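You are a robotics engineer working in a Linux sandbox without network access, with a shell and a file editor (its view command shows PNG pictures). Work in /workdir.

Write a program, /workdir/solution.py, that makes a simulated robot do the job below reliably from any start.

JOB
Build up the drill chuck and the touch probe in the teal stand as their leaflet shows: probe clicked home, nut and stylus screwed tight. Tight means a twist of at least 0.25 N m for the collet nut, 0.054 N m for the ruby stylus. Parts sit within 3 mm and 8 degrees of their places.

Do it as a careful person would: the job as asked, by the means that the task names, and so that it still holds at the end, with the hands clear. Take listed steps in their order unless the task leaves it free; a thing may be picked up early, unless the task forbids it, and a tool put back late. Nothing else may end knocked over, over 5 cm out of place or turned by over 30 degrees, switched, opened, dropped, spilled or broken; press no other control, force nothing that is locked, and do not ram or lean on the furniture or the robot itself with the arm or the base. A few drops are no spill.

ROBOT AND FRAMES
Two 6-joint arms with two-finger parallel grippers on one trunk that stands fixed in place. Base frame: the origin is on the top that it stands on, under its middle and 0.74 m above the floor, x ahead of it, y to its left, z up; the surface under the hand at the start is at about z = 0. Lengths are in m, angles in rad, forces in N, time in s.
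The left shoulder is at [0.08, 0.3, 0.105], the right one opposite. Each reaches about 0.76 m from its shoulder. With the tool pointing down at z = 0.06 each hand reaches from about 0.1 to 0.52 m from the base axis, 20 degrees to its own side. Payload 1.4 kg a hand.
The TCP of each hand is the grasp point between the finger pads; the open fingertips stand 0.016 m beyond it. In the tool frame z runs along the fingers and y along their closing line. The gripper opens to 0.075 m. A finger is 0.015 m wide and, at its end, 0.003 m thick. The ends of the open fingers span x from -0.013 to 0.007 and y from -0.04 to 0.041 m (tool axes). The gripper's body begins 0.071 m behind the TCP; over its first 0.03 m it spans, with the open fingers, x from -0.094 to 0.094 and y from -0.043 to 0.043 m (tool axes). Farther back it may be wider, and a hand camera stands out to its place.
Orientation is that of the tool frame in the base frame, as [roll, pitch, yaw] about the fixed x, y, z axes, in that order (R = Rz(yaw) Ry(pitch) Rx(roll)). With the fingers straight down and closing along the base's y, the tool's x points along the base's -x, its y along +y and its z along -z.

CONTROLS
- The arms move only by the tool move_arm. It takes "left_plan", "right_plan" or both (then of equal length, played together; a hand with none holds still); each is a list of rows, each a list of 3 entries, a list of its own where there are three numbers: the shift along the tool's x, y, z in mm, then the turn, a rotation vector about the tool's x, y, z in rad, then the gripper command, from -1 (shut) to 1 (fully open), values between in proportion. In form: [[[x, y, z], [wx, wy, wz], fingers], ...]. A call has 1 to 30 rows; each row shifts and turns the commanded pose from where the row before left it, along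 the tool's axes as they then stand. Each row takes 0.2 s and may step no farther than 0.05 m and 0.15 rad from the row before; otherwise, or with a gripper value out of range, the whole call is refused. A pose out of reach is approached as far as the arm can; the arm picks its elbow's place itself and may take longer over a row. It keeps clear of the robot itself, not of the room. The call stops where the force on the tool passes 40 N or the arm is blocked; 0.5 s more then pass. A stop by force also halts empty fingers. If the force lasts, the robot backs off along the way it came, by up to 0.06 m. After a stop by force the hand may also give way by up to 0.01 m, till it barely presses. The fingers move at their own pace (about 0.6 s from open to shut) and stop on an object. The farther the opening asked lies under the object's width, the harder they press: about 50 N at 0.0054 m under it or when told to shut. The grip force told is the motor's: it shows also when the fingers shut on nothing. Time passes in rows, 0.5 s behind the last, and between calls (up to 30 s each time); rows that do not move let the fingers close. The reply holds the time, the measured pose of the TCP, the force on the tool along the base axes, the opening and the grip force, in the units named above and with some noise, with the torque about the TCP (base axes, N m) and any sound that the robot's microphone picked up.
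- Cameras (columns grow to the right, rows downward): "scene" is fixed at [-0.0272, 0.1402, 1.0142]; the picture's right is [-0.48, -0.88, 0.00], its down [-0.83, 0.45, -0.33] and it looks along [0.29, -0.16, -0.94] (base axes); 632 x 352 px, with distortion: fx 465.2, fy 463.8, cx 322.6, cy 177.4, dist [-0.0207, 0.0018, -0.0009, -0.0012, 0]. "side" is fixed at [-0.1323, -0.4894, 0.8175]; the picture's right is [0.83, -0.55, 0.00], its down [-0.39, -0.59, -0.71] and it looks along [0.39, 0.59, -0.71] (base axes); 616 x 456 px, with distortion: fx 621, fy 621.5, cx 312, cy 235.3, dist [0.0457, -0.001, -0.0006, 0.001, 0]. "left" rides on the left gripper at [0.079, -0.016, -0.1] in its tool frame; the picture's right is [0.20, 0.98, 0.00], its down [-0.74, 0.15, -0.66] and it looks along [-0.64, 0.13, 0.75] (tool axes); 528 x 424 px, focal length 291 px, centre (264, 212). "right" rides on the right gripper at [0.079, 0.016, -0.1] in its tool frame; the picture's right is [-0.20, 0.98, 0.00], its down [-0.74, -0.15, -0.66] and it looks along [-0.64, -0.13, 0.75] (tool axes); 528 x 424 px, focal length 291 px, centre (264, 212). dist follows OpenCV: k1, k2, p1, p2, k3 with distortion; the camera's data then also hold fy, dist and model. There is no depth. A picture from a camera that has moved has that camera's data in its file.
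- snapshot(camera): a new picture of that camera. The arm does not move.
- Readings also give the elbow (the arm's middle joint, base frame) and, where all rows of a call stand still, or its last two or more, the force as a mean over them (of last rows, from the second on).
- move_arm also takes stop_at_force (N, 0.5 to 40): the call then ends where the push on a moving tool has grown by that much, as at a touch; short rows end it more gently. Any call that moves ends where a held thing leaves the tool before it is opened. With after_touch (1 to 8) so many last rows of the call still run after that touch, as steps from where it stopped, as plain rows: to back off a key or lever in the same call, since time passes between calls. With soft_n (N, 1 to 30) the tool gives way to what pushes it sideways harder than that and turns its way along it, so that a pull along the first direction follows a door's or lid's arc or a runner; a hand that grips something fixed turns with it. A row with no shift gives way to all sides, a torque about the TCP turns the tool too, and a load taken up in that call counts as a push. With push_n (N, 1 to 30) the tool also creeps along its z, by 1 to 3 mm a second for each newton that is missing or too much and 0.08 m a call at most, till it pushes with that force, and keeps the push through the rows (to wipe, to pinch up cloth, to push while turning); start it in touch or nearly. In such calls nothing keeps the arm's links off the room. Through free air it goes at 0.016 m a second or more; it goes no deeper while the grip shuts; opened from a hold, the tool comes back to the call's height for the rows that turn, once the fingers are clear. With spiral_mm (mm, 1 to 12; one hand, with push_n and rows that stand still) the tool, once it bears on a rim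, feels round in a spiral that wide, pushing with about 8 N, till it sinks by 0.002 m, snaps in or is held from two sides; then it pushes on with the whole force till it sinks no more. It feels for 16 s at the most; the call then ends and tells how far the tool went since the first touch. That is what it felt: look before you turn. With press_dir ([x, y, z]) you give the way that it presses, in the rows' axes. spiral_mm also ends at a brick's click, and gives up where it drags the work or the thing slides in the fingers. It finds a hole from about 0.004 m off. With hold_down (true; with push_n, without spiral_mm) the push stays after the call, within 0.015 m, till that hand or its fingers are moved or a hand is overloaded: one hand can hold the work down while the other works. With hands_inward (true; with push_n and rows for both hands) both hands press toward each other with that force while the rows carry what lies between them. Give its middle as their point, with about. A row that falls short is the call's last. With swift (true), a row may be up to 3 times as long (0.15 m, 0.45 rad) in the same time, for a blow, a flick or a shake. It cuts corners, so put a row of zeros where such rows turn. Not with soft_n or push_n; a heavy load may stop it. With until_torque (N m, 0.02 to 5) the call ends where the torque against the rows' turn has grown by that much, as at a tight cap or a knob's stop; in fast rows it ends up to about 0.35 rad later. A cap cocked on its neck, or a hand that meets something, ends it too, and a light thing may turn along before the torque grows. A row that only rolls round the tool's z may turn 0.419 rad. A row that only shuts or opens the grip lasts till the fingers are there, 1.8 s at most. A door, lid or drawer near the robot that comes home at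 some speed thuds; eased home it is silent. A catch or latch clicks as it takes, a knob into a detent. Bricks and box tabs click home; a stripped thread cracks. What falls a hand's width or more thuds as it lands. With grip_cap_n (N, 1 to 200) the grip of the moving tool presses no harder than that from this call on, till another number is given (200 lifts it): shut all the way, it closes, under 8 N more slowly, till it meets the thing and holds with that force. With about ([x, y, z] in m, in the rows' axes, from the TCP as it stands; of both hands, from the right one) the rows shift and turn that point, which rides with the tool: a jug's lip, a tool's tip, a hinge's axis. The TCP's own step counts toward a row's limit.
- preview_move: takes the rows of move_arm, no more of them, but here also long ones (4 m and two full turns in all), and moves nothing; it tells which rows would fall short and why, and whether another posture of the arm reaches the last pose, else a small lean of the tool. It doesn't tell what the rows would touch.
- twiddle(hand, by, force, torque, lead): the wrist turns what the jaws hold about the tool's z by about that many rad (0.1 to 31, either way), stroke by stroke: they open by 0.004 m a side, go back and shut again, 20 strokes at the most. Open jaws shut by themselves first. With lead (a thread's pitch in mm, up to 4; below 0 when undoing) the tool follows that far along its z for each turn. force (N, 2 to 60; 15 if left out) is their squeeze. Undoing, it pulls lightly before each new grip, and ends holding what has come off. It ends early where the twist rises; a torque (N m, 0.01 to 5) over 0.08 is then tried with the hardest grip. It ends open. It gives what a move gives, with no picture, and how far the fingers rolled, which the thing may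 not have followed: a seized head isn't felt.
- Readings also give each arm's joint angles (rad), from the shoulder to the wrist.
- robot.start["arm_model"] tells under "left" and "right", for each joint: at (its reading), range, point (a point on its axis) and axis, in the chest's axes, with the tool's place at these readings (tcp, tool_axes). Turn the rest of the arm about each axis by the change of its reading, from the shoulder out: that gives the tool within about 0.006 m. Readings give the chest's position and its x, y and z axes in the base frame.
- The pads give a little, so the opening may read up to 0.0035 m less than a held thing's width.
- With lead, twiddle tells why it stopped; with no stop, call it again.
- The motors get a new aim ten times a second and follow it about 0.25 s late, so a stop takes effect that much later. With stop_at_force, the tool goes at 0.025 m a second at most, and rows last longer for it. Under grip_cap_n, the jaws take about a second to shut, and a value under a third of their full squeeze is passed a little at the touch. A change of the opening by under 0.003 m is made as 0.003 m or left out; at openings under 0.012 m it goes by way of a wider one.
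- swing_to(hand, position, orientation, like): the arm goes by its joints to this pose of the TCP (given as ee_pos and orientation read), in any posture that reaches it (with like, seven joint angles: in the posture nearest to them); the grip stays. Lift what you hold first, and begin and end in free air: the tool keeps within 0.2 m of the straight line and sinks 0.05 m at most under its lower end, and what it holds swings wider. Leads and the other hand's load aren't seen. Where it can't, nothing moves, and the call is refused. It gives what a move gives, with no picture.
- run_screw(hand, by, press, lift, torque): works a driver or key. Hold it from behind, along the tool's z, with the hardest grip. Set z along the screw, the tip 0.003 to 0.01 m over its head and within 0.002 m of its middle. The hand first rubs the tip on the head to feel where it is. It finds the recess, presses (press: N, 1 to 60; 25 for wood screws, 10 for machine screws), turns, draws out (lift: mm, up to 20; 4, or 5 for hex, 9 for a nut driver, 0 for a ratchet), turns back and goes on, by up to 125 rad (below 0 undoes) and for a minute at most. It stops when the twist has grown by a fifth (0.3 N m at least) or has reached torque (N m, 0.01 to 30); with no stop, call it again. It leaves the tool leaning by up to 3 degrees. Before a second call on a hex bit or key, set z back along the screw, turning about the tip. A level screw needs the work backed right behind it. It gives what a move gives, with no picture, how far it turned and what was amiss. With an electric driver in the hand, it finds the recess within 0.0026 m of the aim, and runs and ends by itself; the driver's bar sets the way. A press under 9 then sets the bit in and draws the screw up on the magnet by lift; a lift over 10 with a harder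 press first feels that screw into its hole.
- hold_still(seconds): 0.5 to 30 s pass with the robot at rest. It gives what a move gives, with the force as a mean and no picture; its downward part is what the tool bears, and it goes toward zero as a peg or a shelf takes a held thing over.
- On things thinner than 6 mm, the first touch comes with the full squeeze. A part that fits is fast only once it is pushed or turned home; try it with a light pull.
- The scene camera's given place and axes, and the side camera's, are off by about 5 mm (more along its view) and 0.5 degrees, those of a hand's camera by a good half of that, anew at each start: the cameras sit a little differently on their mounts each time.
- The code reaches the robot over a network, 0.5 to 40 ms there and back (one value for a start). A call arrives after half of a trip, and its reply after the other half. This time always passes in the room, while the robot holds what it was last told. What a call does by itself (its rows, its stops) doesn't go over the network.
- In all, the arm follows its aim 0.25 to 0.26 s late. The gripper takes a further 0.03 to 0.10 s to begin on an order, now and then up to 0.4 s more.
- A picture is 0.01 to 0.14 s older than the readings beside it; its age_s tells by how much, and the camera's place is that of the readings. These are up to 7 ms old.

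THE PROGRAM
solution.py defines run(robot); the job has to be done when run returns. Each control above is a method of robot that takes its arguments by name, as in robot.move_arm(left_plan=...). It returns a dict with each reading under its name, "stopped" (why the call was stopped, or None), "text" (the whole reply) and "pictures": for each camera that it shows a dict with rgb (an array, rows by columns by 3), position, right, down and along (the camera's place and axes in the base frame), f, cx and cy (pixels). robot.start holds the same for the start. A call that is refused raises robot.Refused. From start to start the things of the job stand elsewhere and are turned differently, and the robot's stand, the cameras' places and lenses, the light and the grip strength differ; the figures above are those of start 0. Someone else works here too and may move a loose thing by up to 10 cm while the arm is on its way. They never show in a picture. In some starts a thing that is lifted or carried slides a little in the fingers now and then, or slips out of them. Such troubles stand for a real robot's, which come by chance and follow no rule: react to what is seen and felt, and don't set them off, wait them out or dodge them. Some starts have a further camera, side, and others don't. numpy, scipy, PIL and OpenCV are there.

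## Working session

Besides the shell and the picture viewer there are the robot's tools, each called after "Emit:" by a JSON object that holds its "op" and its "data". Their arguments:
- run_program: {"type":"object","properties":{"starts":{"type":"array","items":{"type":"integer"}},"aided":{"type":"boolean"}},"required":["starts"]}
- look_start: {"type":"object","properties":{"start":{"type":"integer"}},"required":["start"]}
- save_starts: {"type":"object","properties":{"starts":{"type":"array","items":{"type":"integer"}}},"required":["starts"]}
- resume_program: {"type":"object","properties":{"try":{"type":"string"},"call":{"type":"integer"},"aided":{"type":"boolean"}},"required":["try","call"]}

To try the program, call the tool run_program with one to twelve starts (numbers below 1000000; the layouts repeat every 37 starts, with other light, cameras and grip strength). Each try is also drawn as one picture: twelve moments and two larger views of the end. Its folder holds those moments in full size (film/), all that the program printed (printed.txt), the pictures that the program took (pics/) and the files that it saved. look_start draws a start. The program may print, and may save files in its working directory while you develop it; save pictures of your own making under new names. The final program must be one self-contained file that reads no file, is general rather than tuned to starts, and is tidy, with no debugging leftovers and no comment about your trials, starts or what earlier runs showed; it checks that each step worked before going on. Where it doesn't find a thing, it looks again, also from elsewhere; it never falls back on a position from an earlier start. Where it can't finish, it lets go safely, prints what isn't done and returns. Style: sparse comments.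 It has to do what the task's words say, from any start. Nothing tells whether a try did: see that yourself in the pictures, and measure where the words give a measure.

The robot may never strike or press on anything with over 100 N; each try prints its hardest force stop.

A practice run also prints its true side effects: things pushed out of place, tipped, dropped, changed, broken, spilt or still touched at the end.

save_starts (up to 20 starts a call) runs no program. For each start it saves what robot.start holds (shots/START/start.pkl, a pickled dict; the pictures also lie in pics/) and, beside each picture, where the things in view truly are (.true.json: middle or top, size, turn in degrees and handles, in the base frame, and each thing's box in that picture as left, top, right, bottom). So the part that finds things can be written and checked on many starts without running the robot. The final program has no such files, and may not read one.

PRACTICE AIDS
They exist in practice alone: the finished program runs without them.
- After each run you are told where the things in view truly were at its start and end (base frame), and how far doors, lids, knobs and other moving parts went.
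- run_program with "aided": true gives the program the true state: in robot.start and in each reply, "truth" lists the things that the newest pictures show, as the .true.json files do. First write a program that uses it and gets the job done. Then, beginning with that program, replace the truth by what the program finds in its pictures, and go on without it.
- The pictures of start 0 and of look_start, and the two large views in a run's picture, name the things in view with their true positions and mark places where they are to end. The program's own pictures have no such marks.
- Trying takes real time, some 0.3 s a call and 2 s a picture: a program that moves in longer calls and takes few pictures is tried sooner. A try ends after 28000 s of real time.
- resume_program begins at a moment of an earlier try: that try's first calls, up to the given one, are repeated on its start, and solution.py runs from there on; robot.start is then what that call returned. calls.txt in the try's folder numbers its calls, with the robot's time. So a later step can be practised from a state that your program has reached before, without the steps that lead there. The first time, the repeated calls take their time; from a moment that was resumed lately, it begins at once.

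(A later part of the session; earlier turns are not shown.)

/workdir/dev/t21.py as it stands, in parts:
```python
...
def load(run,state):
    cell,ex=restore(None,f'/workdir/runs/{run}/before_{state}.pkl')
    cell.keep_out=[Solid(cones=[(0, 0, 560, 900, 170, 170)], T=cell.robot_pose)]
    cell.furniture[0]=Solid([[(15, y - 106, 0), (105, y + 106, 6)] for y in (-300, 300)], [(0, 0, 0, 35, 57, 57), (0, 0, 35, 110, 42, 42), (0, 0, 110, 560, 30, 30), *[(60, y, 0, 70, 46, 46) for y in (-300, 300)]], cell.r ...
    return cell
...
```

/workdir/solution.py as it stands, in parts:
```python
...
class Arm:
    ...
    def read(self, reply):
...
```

View /workdir/tmp/m.png

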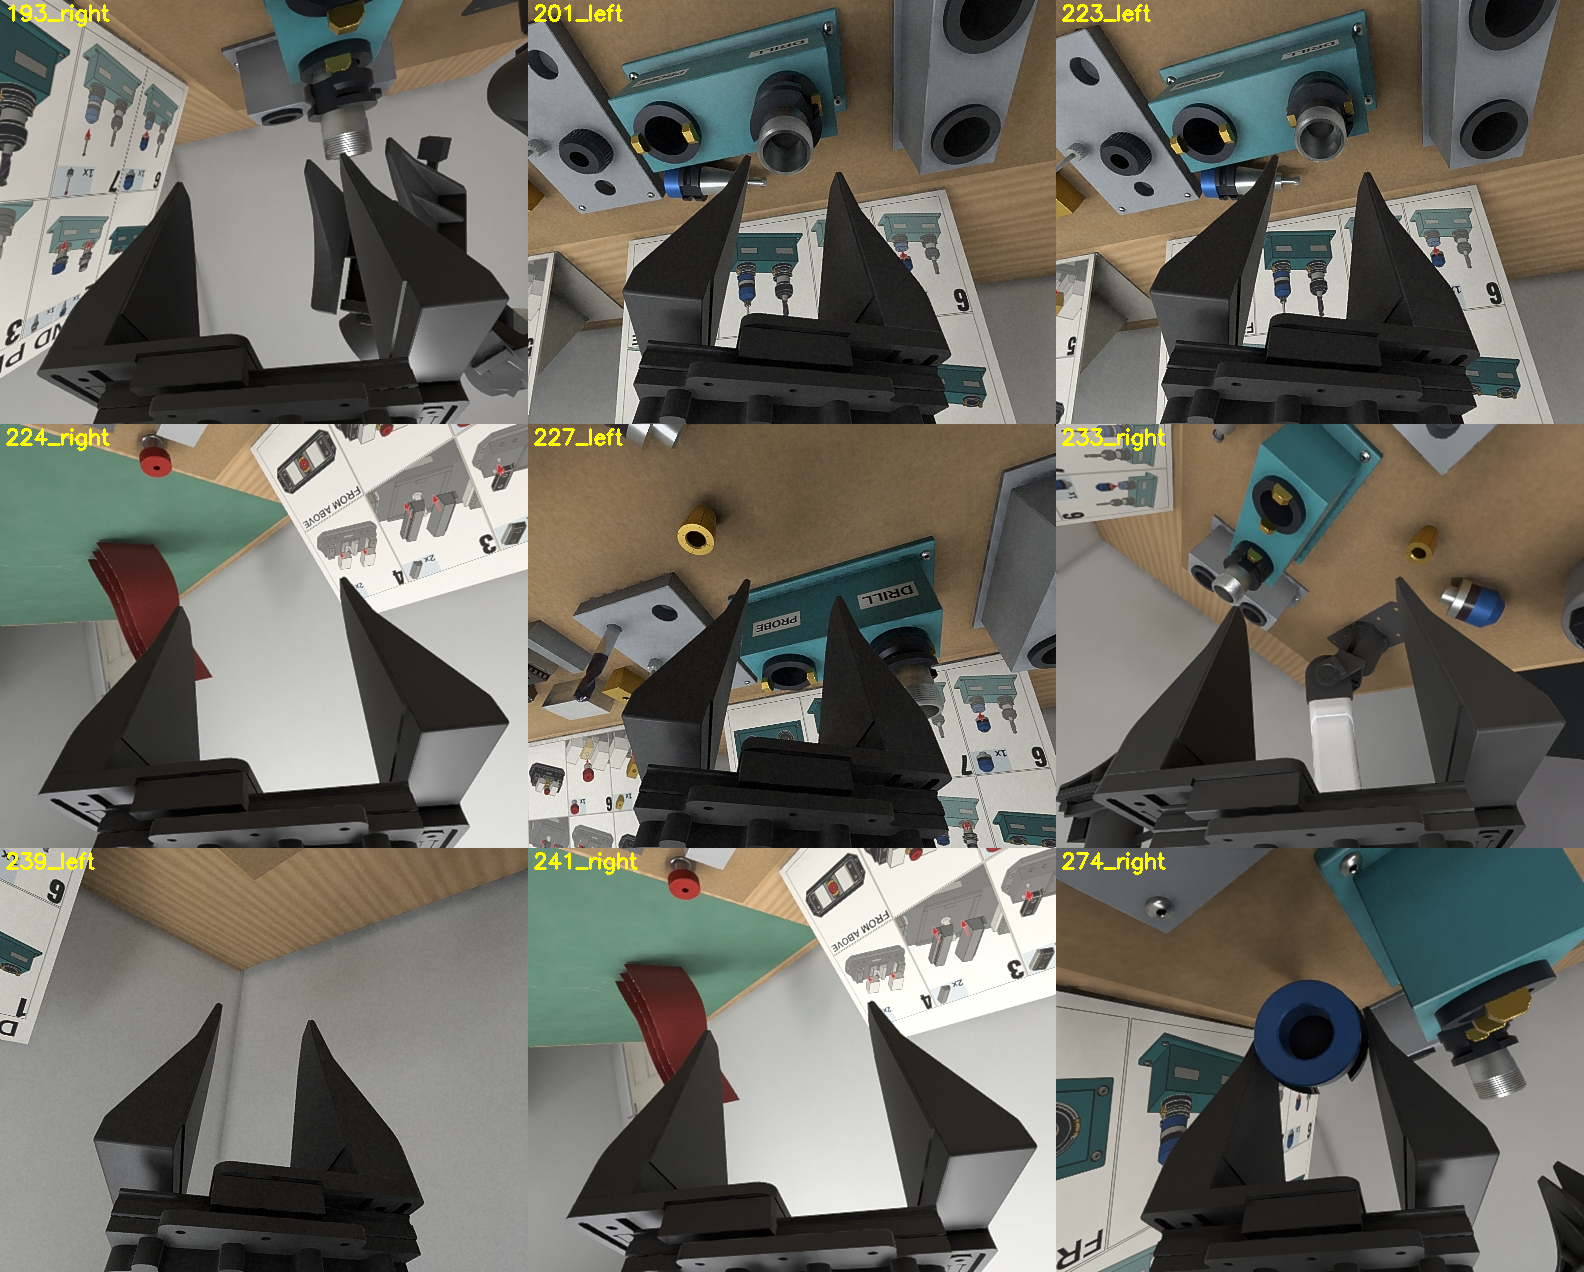

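```bash
cd /workdir && python - <<'EOF'
import cv2,numpy as np,glob,json,os
rows=[]
for run,y in (('045_start137',.017),('045_start144',.017),('046_start152',.117)):
    fs=sorted(glob.glob(f'runs/{run}/pics/*_left.png')+glob.glob(f'runs/{run}/pics/*_right.png'),key=lambda f:int(os.path.basename(f).split('_')[0]))
    found=[]
    for f in fs:
        j=json.load(open(f[:-4]+'.json'));j=j.get('camera',j) if isinstance(j.get('camera'),dict) else j
        d=np.array([.257,y,.14])-j['position'];z=d@j['along']
        if z<.05 or z>.26: continue
        u,v=264+291*(d@j['right'])/z,212+291*(d@j['down'])/z
        if not(60<u<468 and 30<v<300): continue
        im=cv2.imread(f);c=cv2.getRectSubPix(im,(200,200),(float(u),float(v)));cv2.putText(c,os.path.basename(f)[:-4],(3,14),0,.45,(0,255,255),1)
        found.append((int(os.path.basename(f).split('_')[0]),c))
    n=found[-1][0];sel=[c for k,c in found if .38*n<k<.85*n]
    sel=[sel[i] for i in np.linspace(0,len(sel)-1,8).astype(int)]
    rows.append(np.hstack(sel))
cv2.imwrite('tmp/m.png',np.vstack(rows))
EOF
```

```text
(no output)
```

View /workdir/tmp/m.png

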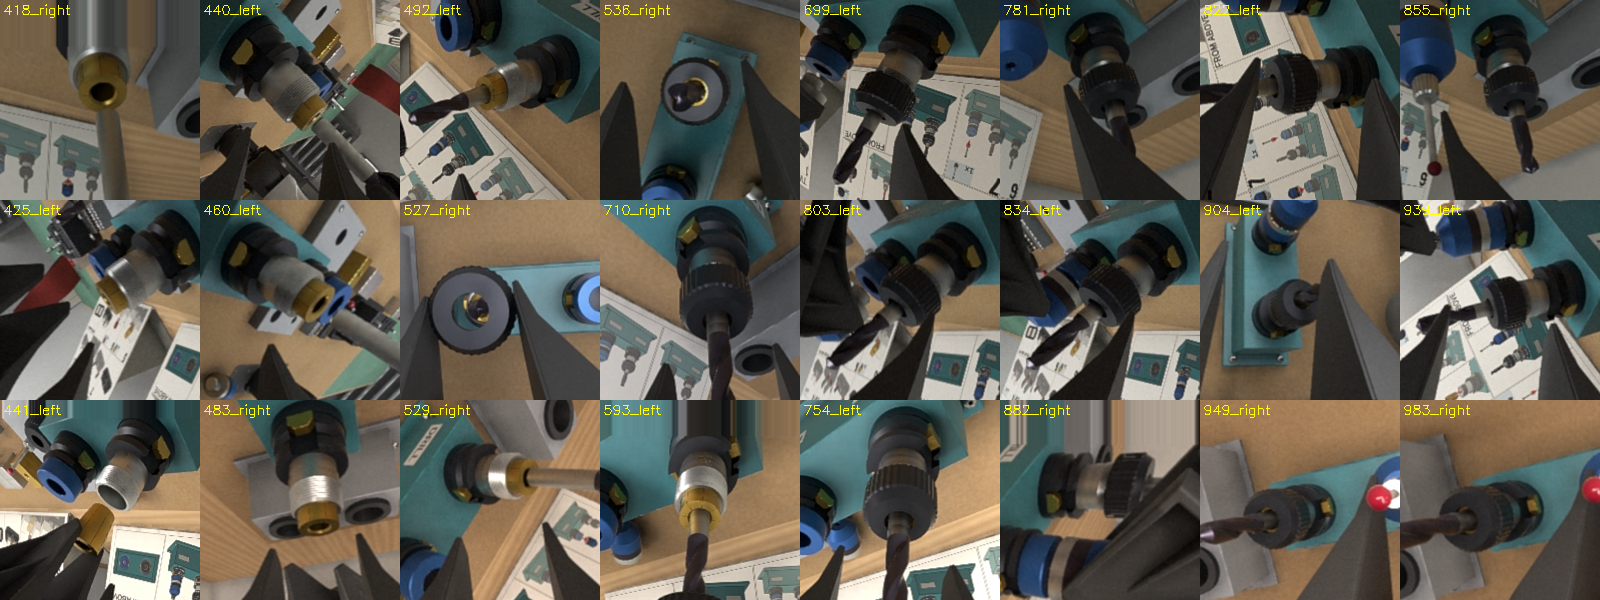

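Emit:
{"op": "run_program", "data": {"starts": [5003,5010,20417,31338,47771,90210,123456,777001]}}

```text
start 5003: the program ran to its end; ended at 1558 s after 1017 calls; force stops 0; side effects: none; picture: runs/047_start5003/film.png
truly, at the start (base frame, m): collet chuck middle [0.155, 0.19, 0.022], turned -98.0 degrees; gold collet middle [0.371, -0.157, 0.016], turned -30.0 degrees; twist drill middle [0.199, -0.24, 0.052], turned -90.0 degrees; probe shank middle [0.161, 0.052, 0.02], turned -125.0 degrees; collet nut middle [0.259, -0.181, 0.032], turned -83.0 degrees; touch probe middle [0.352, -0.074, 0.02], turned -120.0 degrees; ruby stylus middle [0.261, -0.24, 0.047], turned -90.0 degrees; brass wedge middle [0.303, -0.319, 0.016], turned -87.0 degrees; aluminium billet middle [0.301, -0.4, 0.018], turned -2.0 degrees; sliding jaw middle [0.21, -0.338, 0.011], turned -92.0 degrees; fixed jaw middle [0.21, -0.402, 0.011], turned -92.0 degrees; leaflet middle [0.516, -0.052, 0.133], turned -92.0 degrees; leaflet middle [0.514, -0.58, 0.133], turned -90.0 degrees
truly, at the end (base frame, m): collet chuck middle [0.257, 0.017, 0.071], turned -92.0 degrees; gold collet middle [0.257, 0.017, 0.124], turned 28.0 degrees; twist drill middle [0.257, 0.017, 0.156], turned -50.0 degrees; probe shank middle [0.257, -0.077, 0.064], turned -92.0 degrees; collet nut middle [0.257, 0.017, 0.133], turned -73.0 degrees; touch probe middle [0.257, -0.077, 0.132], turned -53.0 degrees; ruby stylus middle [0.257, -0.077, 0.187], turned 115.0 degrees; fixed jaw middle [0.21, -0.402, 0.011], turned -92.0 degrees; aluminium billet middle [0.301, -0.4, 0.018], turned -2.0 degrees; sliding jaw middle [0.21, -0.338, 0.011], turned -92.0 degrees; brass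 wedge middle [0.303, -0.319, 0.016], turned -87.0 degrees; leaflet middle [0.514, -0.58, 0.133], turned -90.0 degrees; fixed jaw middle [0.21, -0.758, 0.011], turned 92.0 degrees; aluminium billet middle [0.301, -0.76, 0.018], turned 2.0 degrees
Trouble with the chuck: the chuck slipped out of the fingers.
The chuck is built in.
The shank is built in.
The collet is built in.
The drill is built in.
The nut holds a twist of about 0.41 N m.
The nut is built in.
Trouble with the probe: the probe isn't where it was.
The probe clicked.
The probe is built in.
The stylus holds a twist of about 0.10 N m.
The stylus is built in.

start 5010: the program ran to its end; ended at 1377 s after 944 calls; force stops 0; side effects: none; picture: runs/047_start5010/film.png
truly, at the start (base frame, m): collet chuck middle [0.153, -0.048, 0.023], turned 128.0 degrees; gold collet middle [0.393, -0.078, 0.016], turned 98.0 degrees; twist drill middle [0.199, -0.14, 0.052], turned -90.0 degrees; probe shank middle [0.351, -0.006, 0.02], turned 0.0 degrees; collet nut middle [0.265, -0.092, 0.032], turned -100.0 degrees; touch probe middle [0.099, 0.142, 0.02], turned 24.0 degrees; ruby stylus middle [0.261, -0.14, 0.047], turned -90.0 degrees; aluminium billet middle [0.301, -0.3, 0.018], turned -2.0 degrees; brass wedge middle [0.303, -0.219, 0.016], turned -87.0 degrees; leaflet middle [0.514, -0.48, 0.133], turned -90.0 degrees; fixed jaw middle [0.21, -0.302, 0.011], turned -92.0 degrees; sliding jaw middle [0.21, -0.238, 0.011], turned -92.0 degrees; leaflet middle [0.527, 0.069, 0.133], turned -91.0 degrees; aluminium billet middle [0.301, -0.66, 0.018], turned 2.0 degrees; fixed jaw middle [0.21, -0.658, 0.011], turned 92.0 degrees
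truly, at the end (base frame, m): collet chuck middle [0.257, 0.117, 0.071], turned 88.0 degrees; gold collet middle [0.257, 0.117, 0.124], turned 113.0 degrees; twist drill middle [0.257, 0.117, 0.156], turned -40.0 degrees; probe shank middle [0.257, 0.023, 0.064], turned 88.0 degrees; collet nut middle [0.257, 0.117, 0.133], turned -119.0 degrees; touch probe middle [0.257, 0.023, 0.132], turned -2.0 degrees; ruby stylus middle [0.257, 0.023, 0.187], turned 146.0 degrees; fixed jaw middle [0.21, -0.302, 0.011], turned -92.0 degrees; aluminium billet middle [0.301, -0.3, 0.018], turned -2.0 degrees; sliding jaw middle [0.21, -0.238, 0.011], turned -92.0 degrees; brass wedge middle [0.303, -0.219, 0.016], turned -87.0 degrees; leaflet middle [0.514, -0.48, 0.133], turned -90.0 degrees; fixed jaw middle [0.21, -0.658, 0.011], turned 92.0 degrees; aluminium billet middle [0.301, -0.66, 0.018], turned 2.0 degrees; sliding jaw middle [0.21, -0.722, 0.011], turned 92.0 degrees
The chuck is built in.
The shank is built in.
The collet is built in.
The drill is built in.
The nut holds a twist of about 0.52 N m.
The nut is built in.
The probe clicked.
The probe is built in.
The stylus holds a twist of about 0.16 N m.
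The stylus is built in.

start 20417: the program ran to its end; ended at 1920 s after 1201 calls; force stops 0; side effects: none; picture: runs/047_start20417/film.png
truly, at the start (base frame, m): collet chuck middle [0.146, 0.038, 0.022], turned -99.0 degrees; gold collet middle [0.154, 0.178, 0.016], turned 62.0 degrees; twist drill middle [0.199, -0.14, 0.052], turned -90.0 degrees; probe shank middle [0.258, 0.296, 0.018], turned -88.0 degrees; collet nut middle [0.256, -0.093, 0.032], turned -85.0 degrees; touch probe middle [0.359, 0.11, 0.02], turned -153.0 degrees; ruby stylus middle [0.261, -0.14, 0.047], turned -90.0 degrees; aluminium billet middle [0.301, -0.3, 0.018], turned -2.0 degrees; brass wedge middle [0.303, -0.219, 0.016], turned -87.0 degrees; fixed jaw middle [0.21, -0.302, 0.011], turned -92.0 degrees; leaflet middle [0.514, -0.48, 0.133], turned -90.0 degrees; sliding jaw middle [0.21, -0.238, 0.011], turned -92.0 degrees; leaflet middle [0.519, 0.01, 0.133], turned -94.0 degrees; aluminium billet middle [0.301, -0.66, 0.018], turned 2.0 degrees; fixed jaw middle [0.21, -0.658, 0.011], turned 92.0 degrees
truly, at the end (base frame, m): collet chuck middle [0.257, 0.117, 0.071], turned -92.0 degrees; gold collet middle [0.257, 0.117, 0.124], turned 101.0 degrees; twist drill middle [0.257, 0.117, 0.156], turned -80.0 degrees; probe shank middle [0.257, 0.023, 0.064], turned 88.0 degrees; collet nut middle [0.257, 0.117, 0.133], turned -91.0 degrees; touch probe middle [0.257, 0.023, 0.132], turned -79.0 degrees; ruby stylus middle [0.257, 0.023, 0.187], turned 167.0 degrees; fixed jaw middle [0.21, -0.302, 0.011], turned -92.0 degrees; aluminium billet middle [0.301, -0.3, 0.018], turned -2.0 degrees; sliding jaw middle [0.21, -0.238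, 0.011], turned -92.0 degrees; fixed jaw middle [0.21, -0.658, 0.011], turned 92.0 degrees; brass wedge middle [0.303, -0.219, 0.016], turned -87.0 degrees; leaflet middle [0.514, -0.48, 0.133], turned -90.0 degrees; aluminium billet middle [0.301, -0.66, 0.018], turned 2.0 degrees; sliding jaw middle [0.21, -0.722, 0.011], turned 92.0 degrees
Trouble with the chuck: the right arm can't reach that far.
Trouble with the chuck: the right arm can't reach that far.
The chuck is built in.
The shank is built in.
The collet is built in.
The drill is built in.
The nut holds a twist of about 0.57 N m.
The nut is built in.
Trouble with the probe: the probe slipped out of the fingers.
The probe clicked.
The probe is built in.
The stylus holds a twist of about 0.16 N m.
The stylus is built in.

start 31338: the program ran to its end; ended at 1447 s after 956 calls; force stops 0; side effects: none; picture: runs/047_start31338/film.png
truly, at the start (base frame, m): collet chuck middle [0.415, 0.008, 0.023], turned 19.0 degrees; gold collet middle [0.086, -0.148, 0.016], turned -146.0 degrees; twist drill middle [0.199, -0.14, 0.052], turned -90.0 degrees; probe shank middle [0.196, 0.076, 0.017], turned -104.0 degrees; collet nut middle [0.25, -0.085, 0.032], turned -77.0 degrees; touch probe middle [0.354, 0.108, 0.02], turned -11.0 degrees; ruby stylus middle [0.261, -0.14, 0.047], turned -90.0 degrees; aluminium billet middle [0.301, -0.3, 0.018], turned -2.0 degrees; brass wedge middle [0.303, -0.219, 0.016], turned -87.0 degrees; leaflet middle [0.514, -0.48, 0.133], turned -90.0 degrees; fixed jaw middle [0.21, -0.302, 0.011], turned -92.0 degrees; sliding jaw middle [0.21, -0.238, 0.011], turned -92.0 degrees; leaflet middle [0.522, 0.081, 0.133], turned -88.0 degrees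; aluminium billet middle [0.301, -0.66, 0.018], turned 2.0 degrees; fixed jaw middle [0.21, -0.658, 0.011], turned 92.0 degrees
truly, at the end (base frame, m): collet chuck middle [0.257, 0.117, 0.071], turned 88.0 degrees; gold collet middle [0.257, 0.117, 0.124], turned -86.0 degrees; twist drill middle [0.257, 0.117, 0.156], turned -35.0 degrees; probe shank middle [0.257, 0.023, 0.064], turned 88.0 degrees; collet nut middle [0.257, 0.117, 0.133], turned -69.0 degrees; touch probe middle [0.257, 0.023, 0.132], turned -13.0 degrees; ruby stylus middle [0.257, 0.023, 0.187], turned 64.0 degrees; fixed jaw middle [0.21, -0.302, 0.011], turned -92.0 degrees; aluminium billet middle [0.301, -0.3, 0.018], turned -2.0 degrees; sliding jaw middle [0.21, -0.238, 0.011], turned -92.0 degrees; brass wedge middle [0.303, -0.219, 0.016], turned -87.0 degrees; leaflet middle [0.514, -0.48, 0.133], turned -90.0 degrees; fixed jaw middle [0.21, -0.658, 0.011], turned 92.0 degrees; aluminium billet middle [0.301, -0.66, 0.018], turned 2.0 degrees; sliding jaw middle [0.21, -0.722, 0.011], turned 92.0 degrees
The chuck is built in.
The shank is built in.
The collet is built in.
The drill is built in.
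Trouble with the nut: the nut isn't where it was.
The nut holds a twist of about 0.60 N m.
The nut is built in.
The probe clicked.
The probe is built in.
The stylus holds a twist of about 0.21 N m.
The stylus is built in.

start 47771: the program ran to its end; ended at 1509 s after 1027 calls; force stops 0; side effects: none; picture: runs/047_start47771/film.png
truly, at the start (base frame, m): collet chuck middle [0.362, 0.154, 0.022], turned -124.0 degrees; gold collet middle [0.156, 0.033, 0.016], turned 6.0 degrees; twist drill middle [0.199, -0.14, 0.052], turned -90.0 degrees; probe shank middle [0.406, 0.249, 0.018], turned 23.0 degrees; collet nut middle [0.251, -0.086, 0.032], turned -98.0 degrees; touch probe middle [0.353, -0.033, 0.02], turned 64.0 degrees; ruby stylus middle [0.261, -0.14, 0.047], turned -90.0 degrees; aluminium billet middle [0.301, -0.3, 0.018], turned -2.0 degrees; brass wedge middle [0.303, -0.219, 0.016], turned -87.0 degrees; leaflet middle [0.514, -0.48, 0.133], turned -90.0 degrees; fixed jaw middle [0.21, -0.302, 0.011], turned -92.0 degrees; sliding jaw middle [0.21, -0.238, 0.011], turned -92.0 degrees; leaflet middle [0.548, 0.058, 0.133], turned -92.0 degrees; aluminium billet middle [0.301, -0.66, 0.018], turned 2.0 degrees; fixed jaw middle [0.21, -0.658, 0.011], turned 92.0 degrees
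truly, at the end (base frame, m): collet chuck middle [0.257, 0.117, 0.071], turned -92.0 degrees; twist drill middle [0.257, 0.117, 0.156], turned -50.0 degrees; probe shank middle [0.257, 0.023, 0.064], turned -92.0 degrees; collet nut middle [0.257, 0.117, 0.133], turned -149.0 degrees; touch probe middle [0.257, 0.023, 0.132], turned -61.0 degrees; ruby stylus middle [0.257, 0.023, 0.187], turned 81.0 degrees; fixed jaw middle [0.21, -0.302, 0.011], turned -92.0 degrees; aluminium billet middle [0.301, -0.3, 0.018], turned -2.0 degrees; sliding jaw middle [0.21, -0.238, 0.011], turned -92.0 degrees; brass wedge middle [0.303, -0.219, 0.016], turned -87.0 degrees; leaflet middle [0.514, -0.48, 0.133], turned -90.0 degrees; fixed jaw middle [0.21, -0.658, 0.011], turned 92.0 degrees; aluminium billet middle [0.301, -0.66, 0.018], turned 2.0 degrees; sliding jaw middle [0.21, -0.722, 0.011], turned 92.0 degrees
The chuck is built in.
The shank is built in.
Trouble with the collet: the collet isn't where it was.
The collet is built in.
The drill is built in.
The nut holds a twist of about 0.49 N m.
The nut is built in.
The probe clicked.
The probe is built in.
The stylus holds a twist of about 0.15 N m.
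The stylus is built in.

start 90210: the program ran to its end; ended at 1503 s after 996 calls; force stops 0; side effects: none; picture: runs/047_start90210/film.png
truly, at the start (base frame, m): collet chuck middle [0.362, 0.154, 0.022], turned -124.0 degrees; gold collet middle [0.156, 0.033, 0.016], turned 6.0 degrees; twist drill middle [0.199, -0.14, 0.052], turned -90.0 degrees; probe shank middle [0.406, 0.249, 0.018], turned 23.0 degrees; collet nut middle [0.251, -0.086, 0.032], turned -98.0 degrees; touch probe middle [0.353, -0.033, 0.02], turned 64.0 degrees; ruby stylus middle [0.261, -0.14, 0.047], turned -90.0 degrees; aluminium billet middle [0.301, -0.3, 0.018], turned -2.0 degrees; brass wedge middle [0.303, -0.219, 0.016], turned -87.0 degrees; leaflet middle [0.514, -0.48, 0.133], turned -90.0 degrees; fixed jaw middle [0.21, -0.302, 0.011], turned -92.0 degrees; sliding jaw middle [0.21, -0.238, 0.011], turned -92.0 degrees; leaflet middle [0.548, 0.058, 0.133], turned -92.0 degrees; aluminium billet middle [0.301, -0.66, 0.018], turned 2.0 degrees; fixed jaw middle [0.21, -0.658, 0.011], turned 92.0 degrees
truly, at the end (base frame, m): collet chuck middle [0.257, 0.117, 0.071], turned -92.0 degrees; twist drill middle [0.257, 0.117, 0.156], turned -40.0 degrees; probe shank middle [0.257, 0.023, 0.064], turned -92.0 degrees; collet nut middle [0.257, 0.117, 0.133], turned -125.0 degrees; touch probe middle [0.257, 0.023, 0.132], turned -65.0 degrees; ruby stylus middle [0.257, 0.023, 0.187], turned 87.0 degrees; fixed jaw middle [0.21, -0.302, 0.011], turned -92.0 degrees; aluminium billet middle [0.301, -0.3, 0.018], turned -2.0 degrees; sliding jaw middle [0.21, -0.238, 0.011], turned -92.0 degrees; brass wedge middle [0.303, -0.219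, 0.016], turned -87.0 degrees; leaflet middle [0.514, -0.48, 0.133], turned -90.0 degrees; fixed jaw middle [0.21, -0.658, 0.011], turned 92.0 degrees; aluminium billet middle [0.301, -0.66, 0.018], turned 2.0 degrees; sliding jaw middle [0.21, -0.722, 0.011], turned 92.0 degrees
The chuck is built in.
The shank is built in.
The collet is built in.
The drill is built in.
The nut holds a twist of about 0.60 N m.
The nut is built in.
The probe clicked.
The probe is built in.
The stylus holds a twist of about 0.13 N m.
The stylus is built in.

start 123456: the program ran to its end; ended at 1707 s after 1108 calls; force stops 0; side effects: none; picture: runs/047_start123456/film.png
truly, at the start (base frame, m): collet chuck middle [0.117, 0.165, 0.022], turned 16.0 degrees; gold collet middle [0.093, -0.032, 0.016], turned -109.0 degrees; twist drill middle [0.199, -0.19, 0.052], turned -90.0 degrees; probe shank middle [0.342, -0.074, 0.018], turned -45.0 degrees; collet nut middle [0.259, -0.134, 0.032], turned -91.0 degrees; touch probe middle [0.119, 0.002, 0.02], turned -16.0 degrees; ruby stylus middle [0.261, -0.19, 0.047], turned -90.0 degrees; brass wedge middle [0.303, -0.269, 0.016], turned -87.0 degrees; aluminium billet middle [0.301, -0.35, 0.018], turned -2.0 degrees; sliding jaw middle [0.21, -0.288, 0.011], turned -92.0 degrees; fixed jaw middle [0.21, -0.352, 0.011], turned -92.0 degrees; leaflet middle [0.514, -0.53, 0.133], turned -90.0 degrees; leaflet middle [0.514, 0.02, 0.133], turned -90.0 degrees; aluminium billet middle [0.301, -0.71, 0.018], turned 2.0 degrees
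truly, at the end (base frame, m): collet chuck middle [0.257, 0.067, 0.071], turned -92.0 degrees; gold collet middle [0.257, 0.067, 0.124], turned -55.0 degrees; twist drill middle [0.257, 0.067, 0.156], turned -52.0 degrees; probe shank middle [0.257, -0.027, 0.064], turned -92.0 degrees; collet nut middle [0.257, 0.067, 0.133], turned -49.0 degrees; touch probe middle [0.257, -0.027, 0.132], turned -133.0 degrees; ruby stylus middle [0.257, -0.027, 0.187], turned 131.0 degrees; fixed jaw middle [0.21, -0.352, 0.011], turned -92.0 degrees; aluminium billet middle [0.301, -0.35, 0.018], turned -2.0 degrees; sliding jaw middle [0.21, -0.288, 0.011], turned -92.0 degrees; brass wedge middle [0.303, -0.269, 0.016], turned -87.0 degrees; leaflet middle [0.514, -0.53, 0.133], turned -90.0 degrees; fixed jaw middle [0.21, -0.708, 0.011], turned 92.0 degrees; aluminium billet middle [0.301, -0.71, 0.018], turned 2.0 degrees; sliding jaw middle [0.21, -0.772, 0.011], turned 92.0 degrees
Trouble with the chuck: the chuck slipped out of the fingers.
The chuck is built in.
The shank is built in.
The collet is built in.
The drill is built in.
Trouble with the nut: the nut slipped out of the fingers.
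The nut holds a twist of about 0.58 N m.
The nut is built in.
The probe clicked.
The probe is built in.
The stylus holds a twist of about 0.13 N m.
The stylus is built in.

start 777001: the program ran to its end; ended at 1448 s after 1008 calls; force stops 0; side effects: none; picture: runs/047_start777001/film.png
truly, at the start (base frame, m): collet chuck middle [0.334, 0.361, 0.022], turned -171.0 degrees; gold collet middle [0.126, -0.058, 0.016], turned 114.0 degrees; twist drill middle [0.199, -0.14, 0.052], turned -90.0 degrees; probe shank middle [0.331, 0.089, 0.02], turned -50.0 degrees; collet nut middle [0.269, -0.089, 0.032], turned -97.0 degrees; touch probe middle [0.368, 0.198, 0.02], turned 58.0 degrees; ruby stylus middle [0.261, -0.14, 0.047], turned -90.0 degrees; aluminium billet middle [0.301, -0.3, 0.018], turned -2.0 degrees; brass wedge middle [0.303, -0.219, 0.016], turned -87.0 degrees; leaflet middle [0.514, -0.48, 0.133], turned -90.0 degrees; fixed jaw middle [0.21, -0.302, 0.011], turned -92.0 degrees; sliding jaw middle [0.21, -0.238, 0.011], turned -92.0 degrees; leaflet middle [0.528, 0.075, 0.133], turned -91.0 degrees; aluminium billet middle [0.301, -0.66, 0.018], turned 2.0 degrees; fixed jaw middle [0.21, -0.658, 0.011], turned 92.0 degrees
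truly, at the end (base frame, m): collet chuck middle [0.257, 0.117, 0.071], turned 88.0 degrees; twist drill middle [0.257, 0.118, 0.156], turned -91.0 degrees; probe shank middle [0.257, 0.023, 0.064], turned 88.0 degrees; collet nut middle [0.257, 0.117, 0.133], turned -118.0 degrees; touch probe middle [0.257, 0.023, 0.132], turned -34.0 degrees; ruby stylus middle [0.257, 0.023, 0.187], turned 74.0 degrees; fixed jaw middle [0.21, -0.302, 0.011], turned -92.0 degrees; aluminium billet middle [0.301, -0.3, 0.018], turned -2.0 degrees; sliding jaw middle [0.21, -0.238, 0.011], turned -92.0 degrees; brass wedge middle [0.303, -0.219, 0.016], turned -87.0 degrees; leaflet middle [0.514, -0.48, 0.133], turned -90.0 degrees; aluminium billet middle [0.301, -0.66, 0.018], turned 2.0 degrees; sliding jaw middle [0.21, -0.722, 0.011], turned 92.0 degrees
The chuck is built in.
The shank is built in.
The collet is built in.
The drill is built in.
The nut holds a twist of about 0.51 N m.
The nut is built in.
The probe clicked.
The probe is built in.
The stylus holds a twist of about 0.14 N m.
The stylus is built in.
```

View /workdir/runs/047_start20417/film.png

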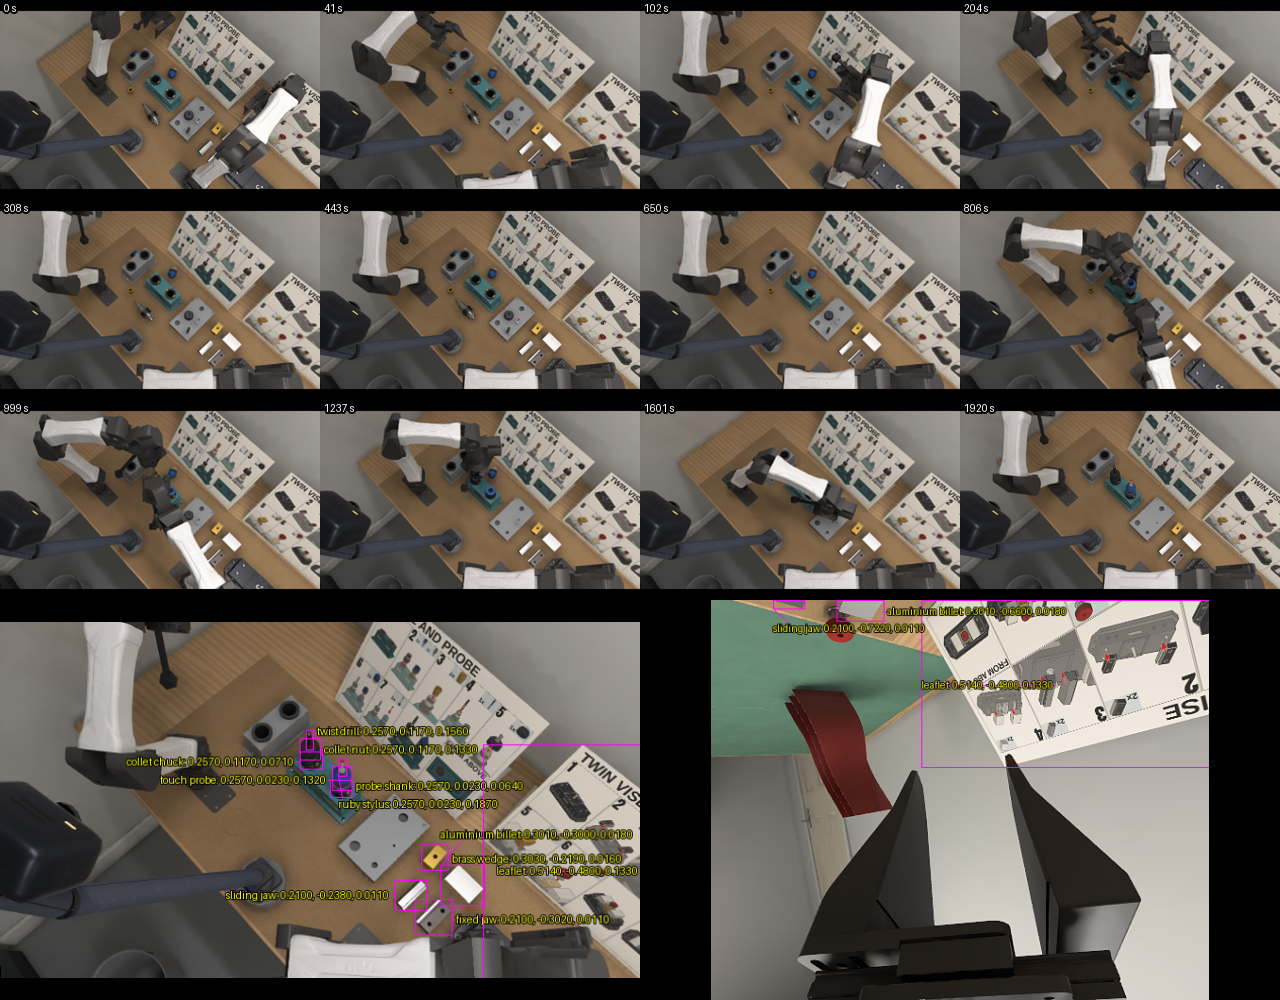

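```bash
cd /workdir; sed -n '30,330p' runs/047_start20417/calls.txt | awk '{printf "%s:%s ", $1,substr($4,1,1)}' | sed 's/[0-9]*:m //g'; echo; ls runs/047_start20417/pics/*.png | xargs -n1 basename | sort -n | head -60 | tr '\n' ' '
```

```text
30:s 33:h 34:s 36:h 37:s 40:h 41:s 43:h 44:s 46:h 47:s 49:h 50:s 52:h 53:s 57:p 58:h 59:s 71:h 72:s 76:h 77:s 79:h 80:s 83:h 84:s 86:p 90:p 91:h 92:s 106:h 107:s 110:h 111:s 114:h 115:s 118:s 121:h 122:s 126:h 127:s 129:s 132:p 133:h 134:s 149:h 150:s 154:h 155:s 157:h 158:s 161:h 162:s 164:p 168:p 169:h 170:s 185:h 186:s 189:h 190:s 194:h 195:s 198:s 200:h 201:s 203:h 204:s 206:h 207:s 209:h 210:s 214:h 215:s 217:h 218:s 220:h 221:s 223:h 224:s 227:s 229:h 230:s 233:h 234:s 236:s 240:p 241:h 242:s 252:h 253:s 257:h 258:s 261:h 262:s 264:h 265:s 277:h 278:s 279:s 308:h 309:s 310:h 311:s 316:h 317:s 
000_left.png 000_right.png 000_scene.png 000_side.png 008_scene.png 009_side.png 013_left.png 017_left.png 021_left.png 025_left.png 029_left.png 035_left.png 041_left.png 047_right.png 051_right.png 057_right.png 061_right.png 064_right.png 068_right.png 071_right.png 079_right.png 094_right.png 100_right.png 104_left.png 109_left.png 118_right.png 134_right.png 139_left.png 144_right.png 148_scene.png 153_left.png 158_right.png 161_scene.png 166_right.png 183_right.png 189_right.png 192_left.png 197_left.png 206_right.png 222_right.png 227_left.png 232_right.png 236_scene.png 239_left.png 243_left.png 246_left.png 249_left.png 254_right.png 258_right.png 261_right.png 264_right.png 267_scene.png 270_left.png 275_right.png 277_scene.png 283_left.png 294_left.png 300_left.png 304_right.png 307_right.png 
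```

```bash
cd /workdir && cmp solution.py dev/final_045.py && echo identical && wc -l solution.py && python3 -c "import ast;ast.parse(open('solution.py').read());print('parses')" && grep -nE "open\(|pickle|np\.load|imread|imwrite|truth|savez|\.save\(" solution.py; grep -nE "^\s*#|  # " solution.py | head -80; ls; ls -d */ ; ls tries 2>/dev/null | tail -30
```

```text
identical
2151 solution.py
parses
1715:def lay_open(cell, part, picks, places, onward):
1732:    return any(lay_open(cell, other, ways_to_take(cell, other), *resting_places(cell, other))
1774:        if not (lay_open(cell, part, picks, *resting_places(cell, part)) or shove(cell, part) or make_room(cell, part)):
1789:        lay_open(cell, part, picks, *places)
20:# ---------------------------------------------------------------- geometry
83:# ---------------------------------------------------------------- the arm's build
185:# ---------------------------------------------------------------- the things
324:# Turned profiles as (z, radius, material up to the next point), the bore at the top, the mass, and the tilts it can rest at.
407:# ---------------------------------------------------------------- pictures
579:# ---------------------------------------------------------------- one arm
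581:# What sets the true arm apart from its readings, each with its usual value and its doubt.
583:    [(0, 0.015)] * 3 + [(0, 0.065), (0, 0.04), (0, 0.05)]  # joint zeros
584:    + [(0.004, 0.015), (0, 0.006), (0, 0.004), (0, 0.007), (-0.016, 0.01), (0, 0.001)]  # shift and turn of the whole reach
585:    + [(0.0009, 0.0004), (0.002, 0.0012), (0.007, 0.003), (0.009, 0.004)]  # flex per N m
586:    + [(0.0015, 0.002), (0.002, 0.0015), (-0.002, 0.001), (-0.001, 0.001)]  # play
587:    + [(0, 0.003)] * 3 + [(0, 0.005)] * 3  # the camera's mount
588:    + [(0, 0.006), (0, 0.006), (0, 0.006)]).T  # the shoulder's place and heading
783:# ---------------------------------------------------------------- the work place
787:# What the robot's own control keeps the hands out of, going by its readings: boxes round the post and the arms' feet.
1041:# ---------------------------------------------------------------- getting to know the place
1105:    # Until a leaflet is made out, the whole strip where it may stand is kept clear.
1151:# ---------------------------------------------------------------- finding the parts
1270:        if part.name == "chuck":  # the shank is its twin but for a blue collar
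1378:# ---------------------------------------------------------------- grasps
1380:# A grip: the spot on the part's axis, how far beyond the TCP that lies on the pads, the part's width there,
1381:# and how much wider the fingers open. The tight ones are for parts that lie awkwardly.
1389:# Where there is no room beside a lying part, two of its end faces are pinched. The drill is taken by the end that sticks out.
1396:PLAIN, ENDWISE = np.eye(4), spin(Z, PI / 2)  # the fingers close across the part's axis, or along it
1485:        if most_room(picks) < 0.0005:  # right beside the robot's body, only the pads' edges get to it
1490:# For each part: its socket, what takes it, and the height of its foot or flange
1491:# when it meets the mouth, when the fit gets snug, when it may be let go at the earliest and at the latest, and at home.
1497:MOST_DROOP = 0.042, 0.064  # an arm that hangs farther from its command, as read or truly, counts as blocked
1533:CRAMPED = Solid(BODY.boxes / MM, [(60, y, -100, 100, 100, 100) for y in (-300, 300)])  # where the hands hardly get
1598:# ---------------------------------------------------------------- taking and putting
1792:# ---------------------------------------------------------------- putting a part on its seat
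1794:# Parts with a short spigot, which would topple if they were let go on the rim, and the push that seats it.
1906:# ---------------------------------------------------------------- turning a part on its seat
2032:# For each thread: its pitch, the fingers' turn that runs it down in spite of slip, their squeeze and push,
2033:# the twist that counts as tight here, and the one not to go beyond.
2049:            if part.turned < full and twist < 0.25:  # this early, so slight a twist may be the joints' friction
2057:# ---------------------------------------------------------------- the job
__pycache__
build.sh
dev
pics
runs
shots
solution.py
src
start0
tmp
__pycache__/
dev/
pics/
runs/
shots/
src/
start0/
tmp/
```

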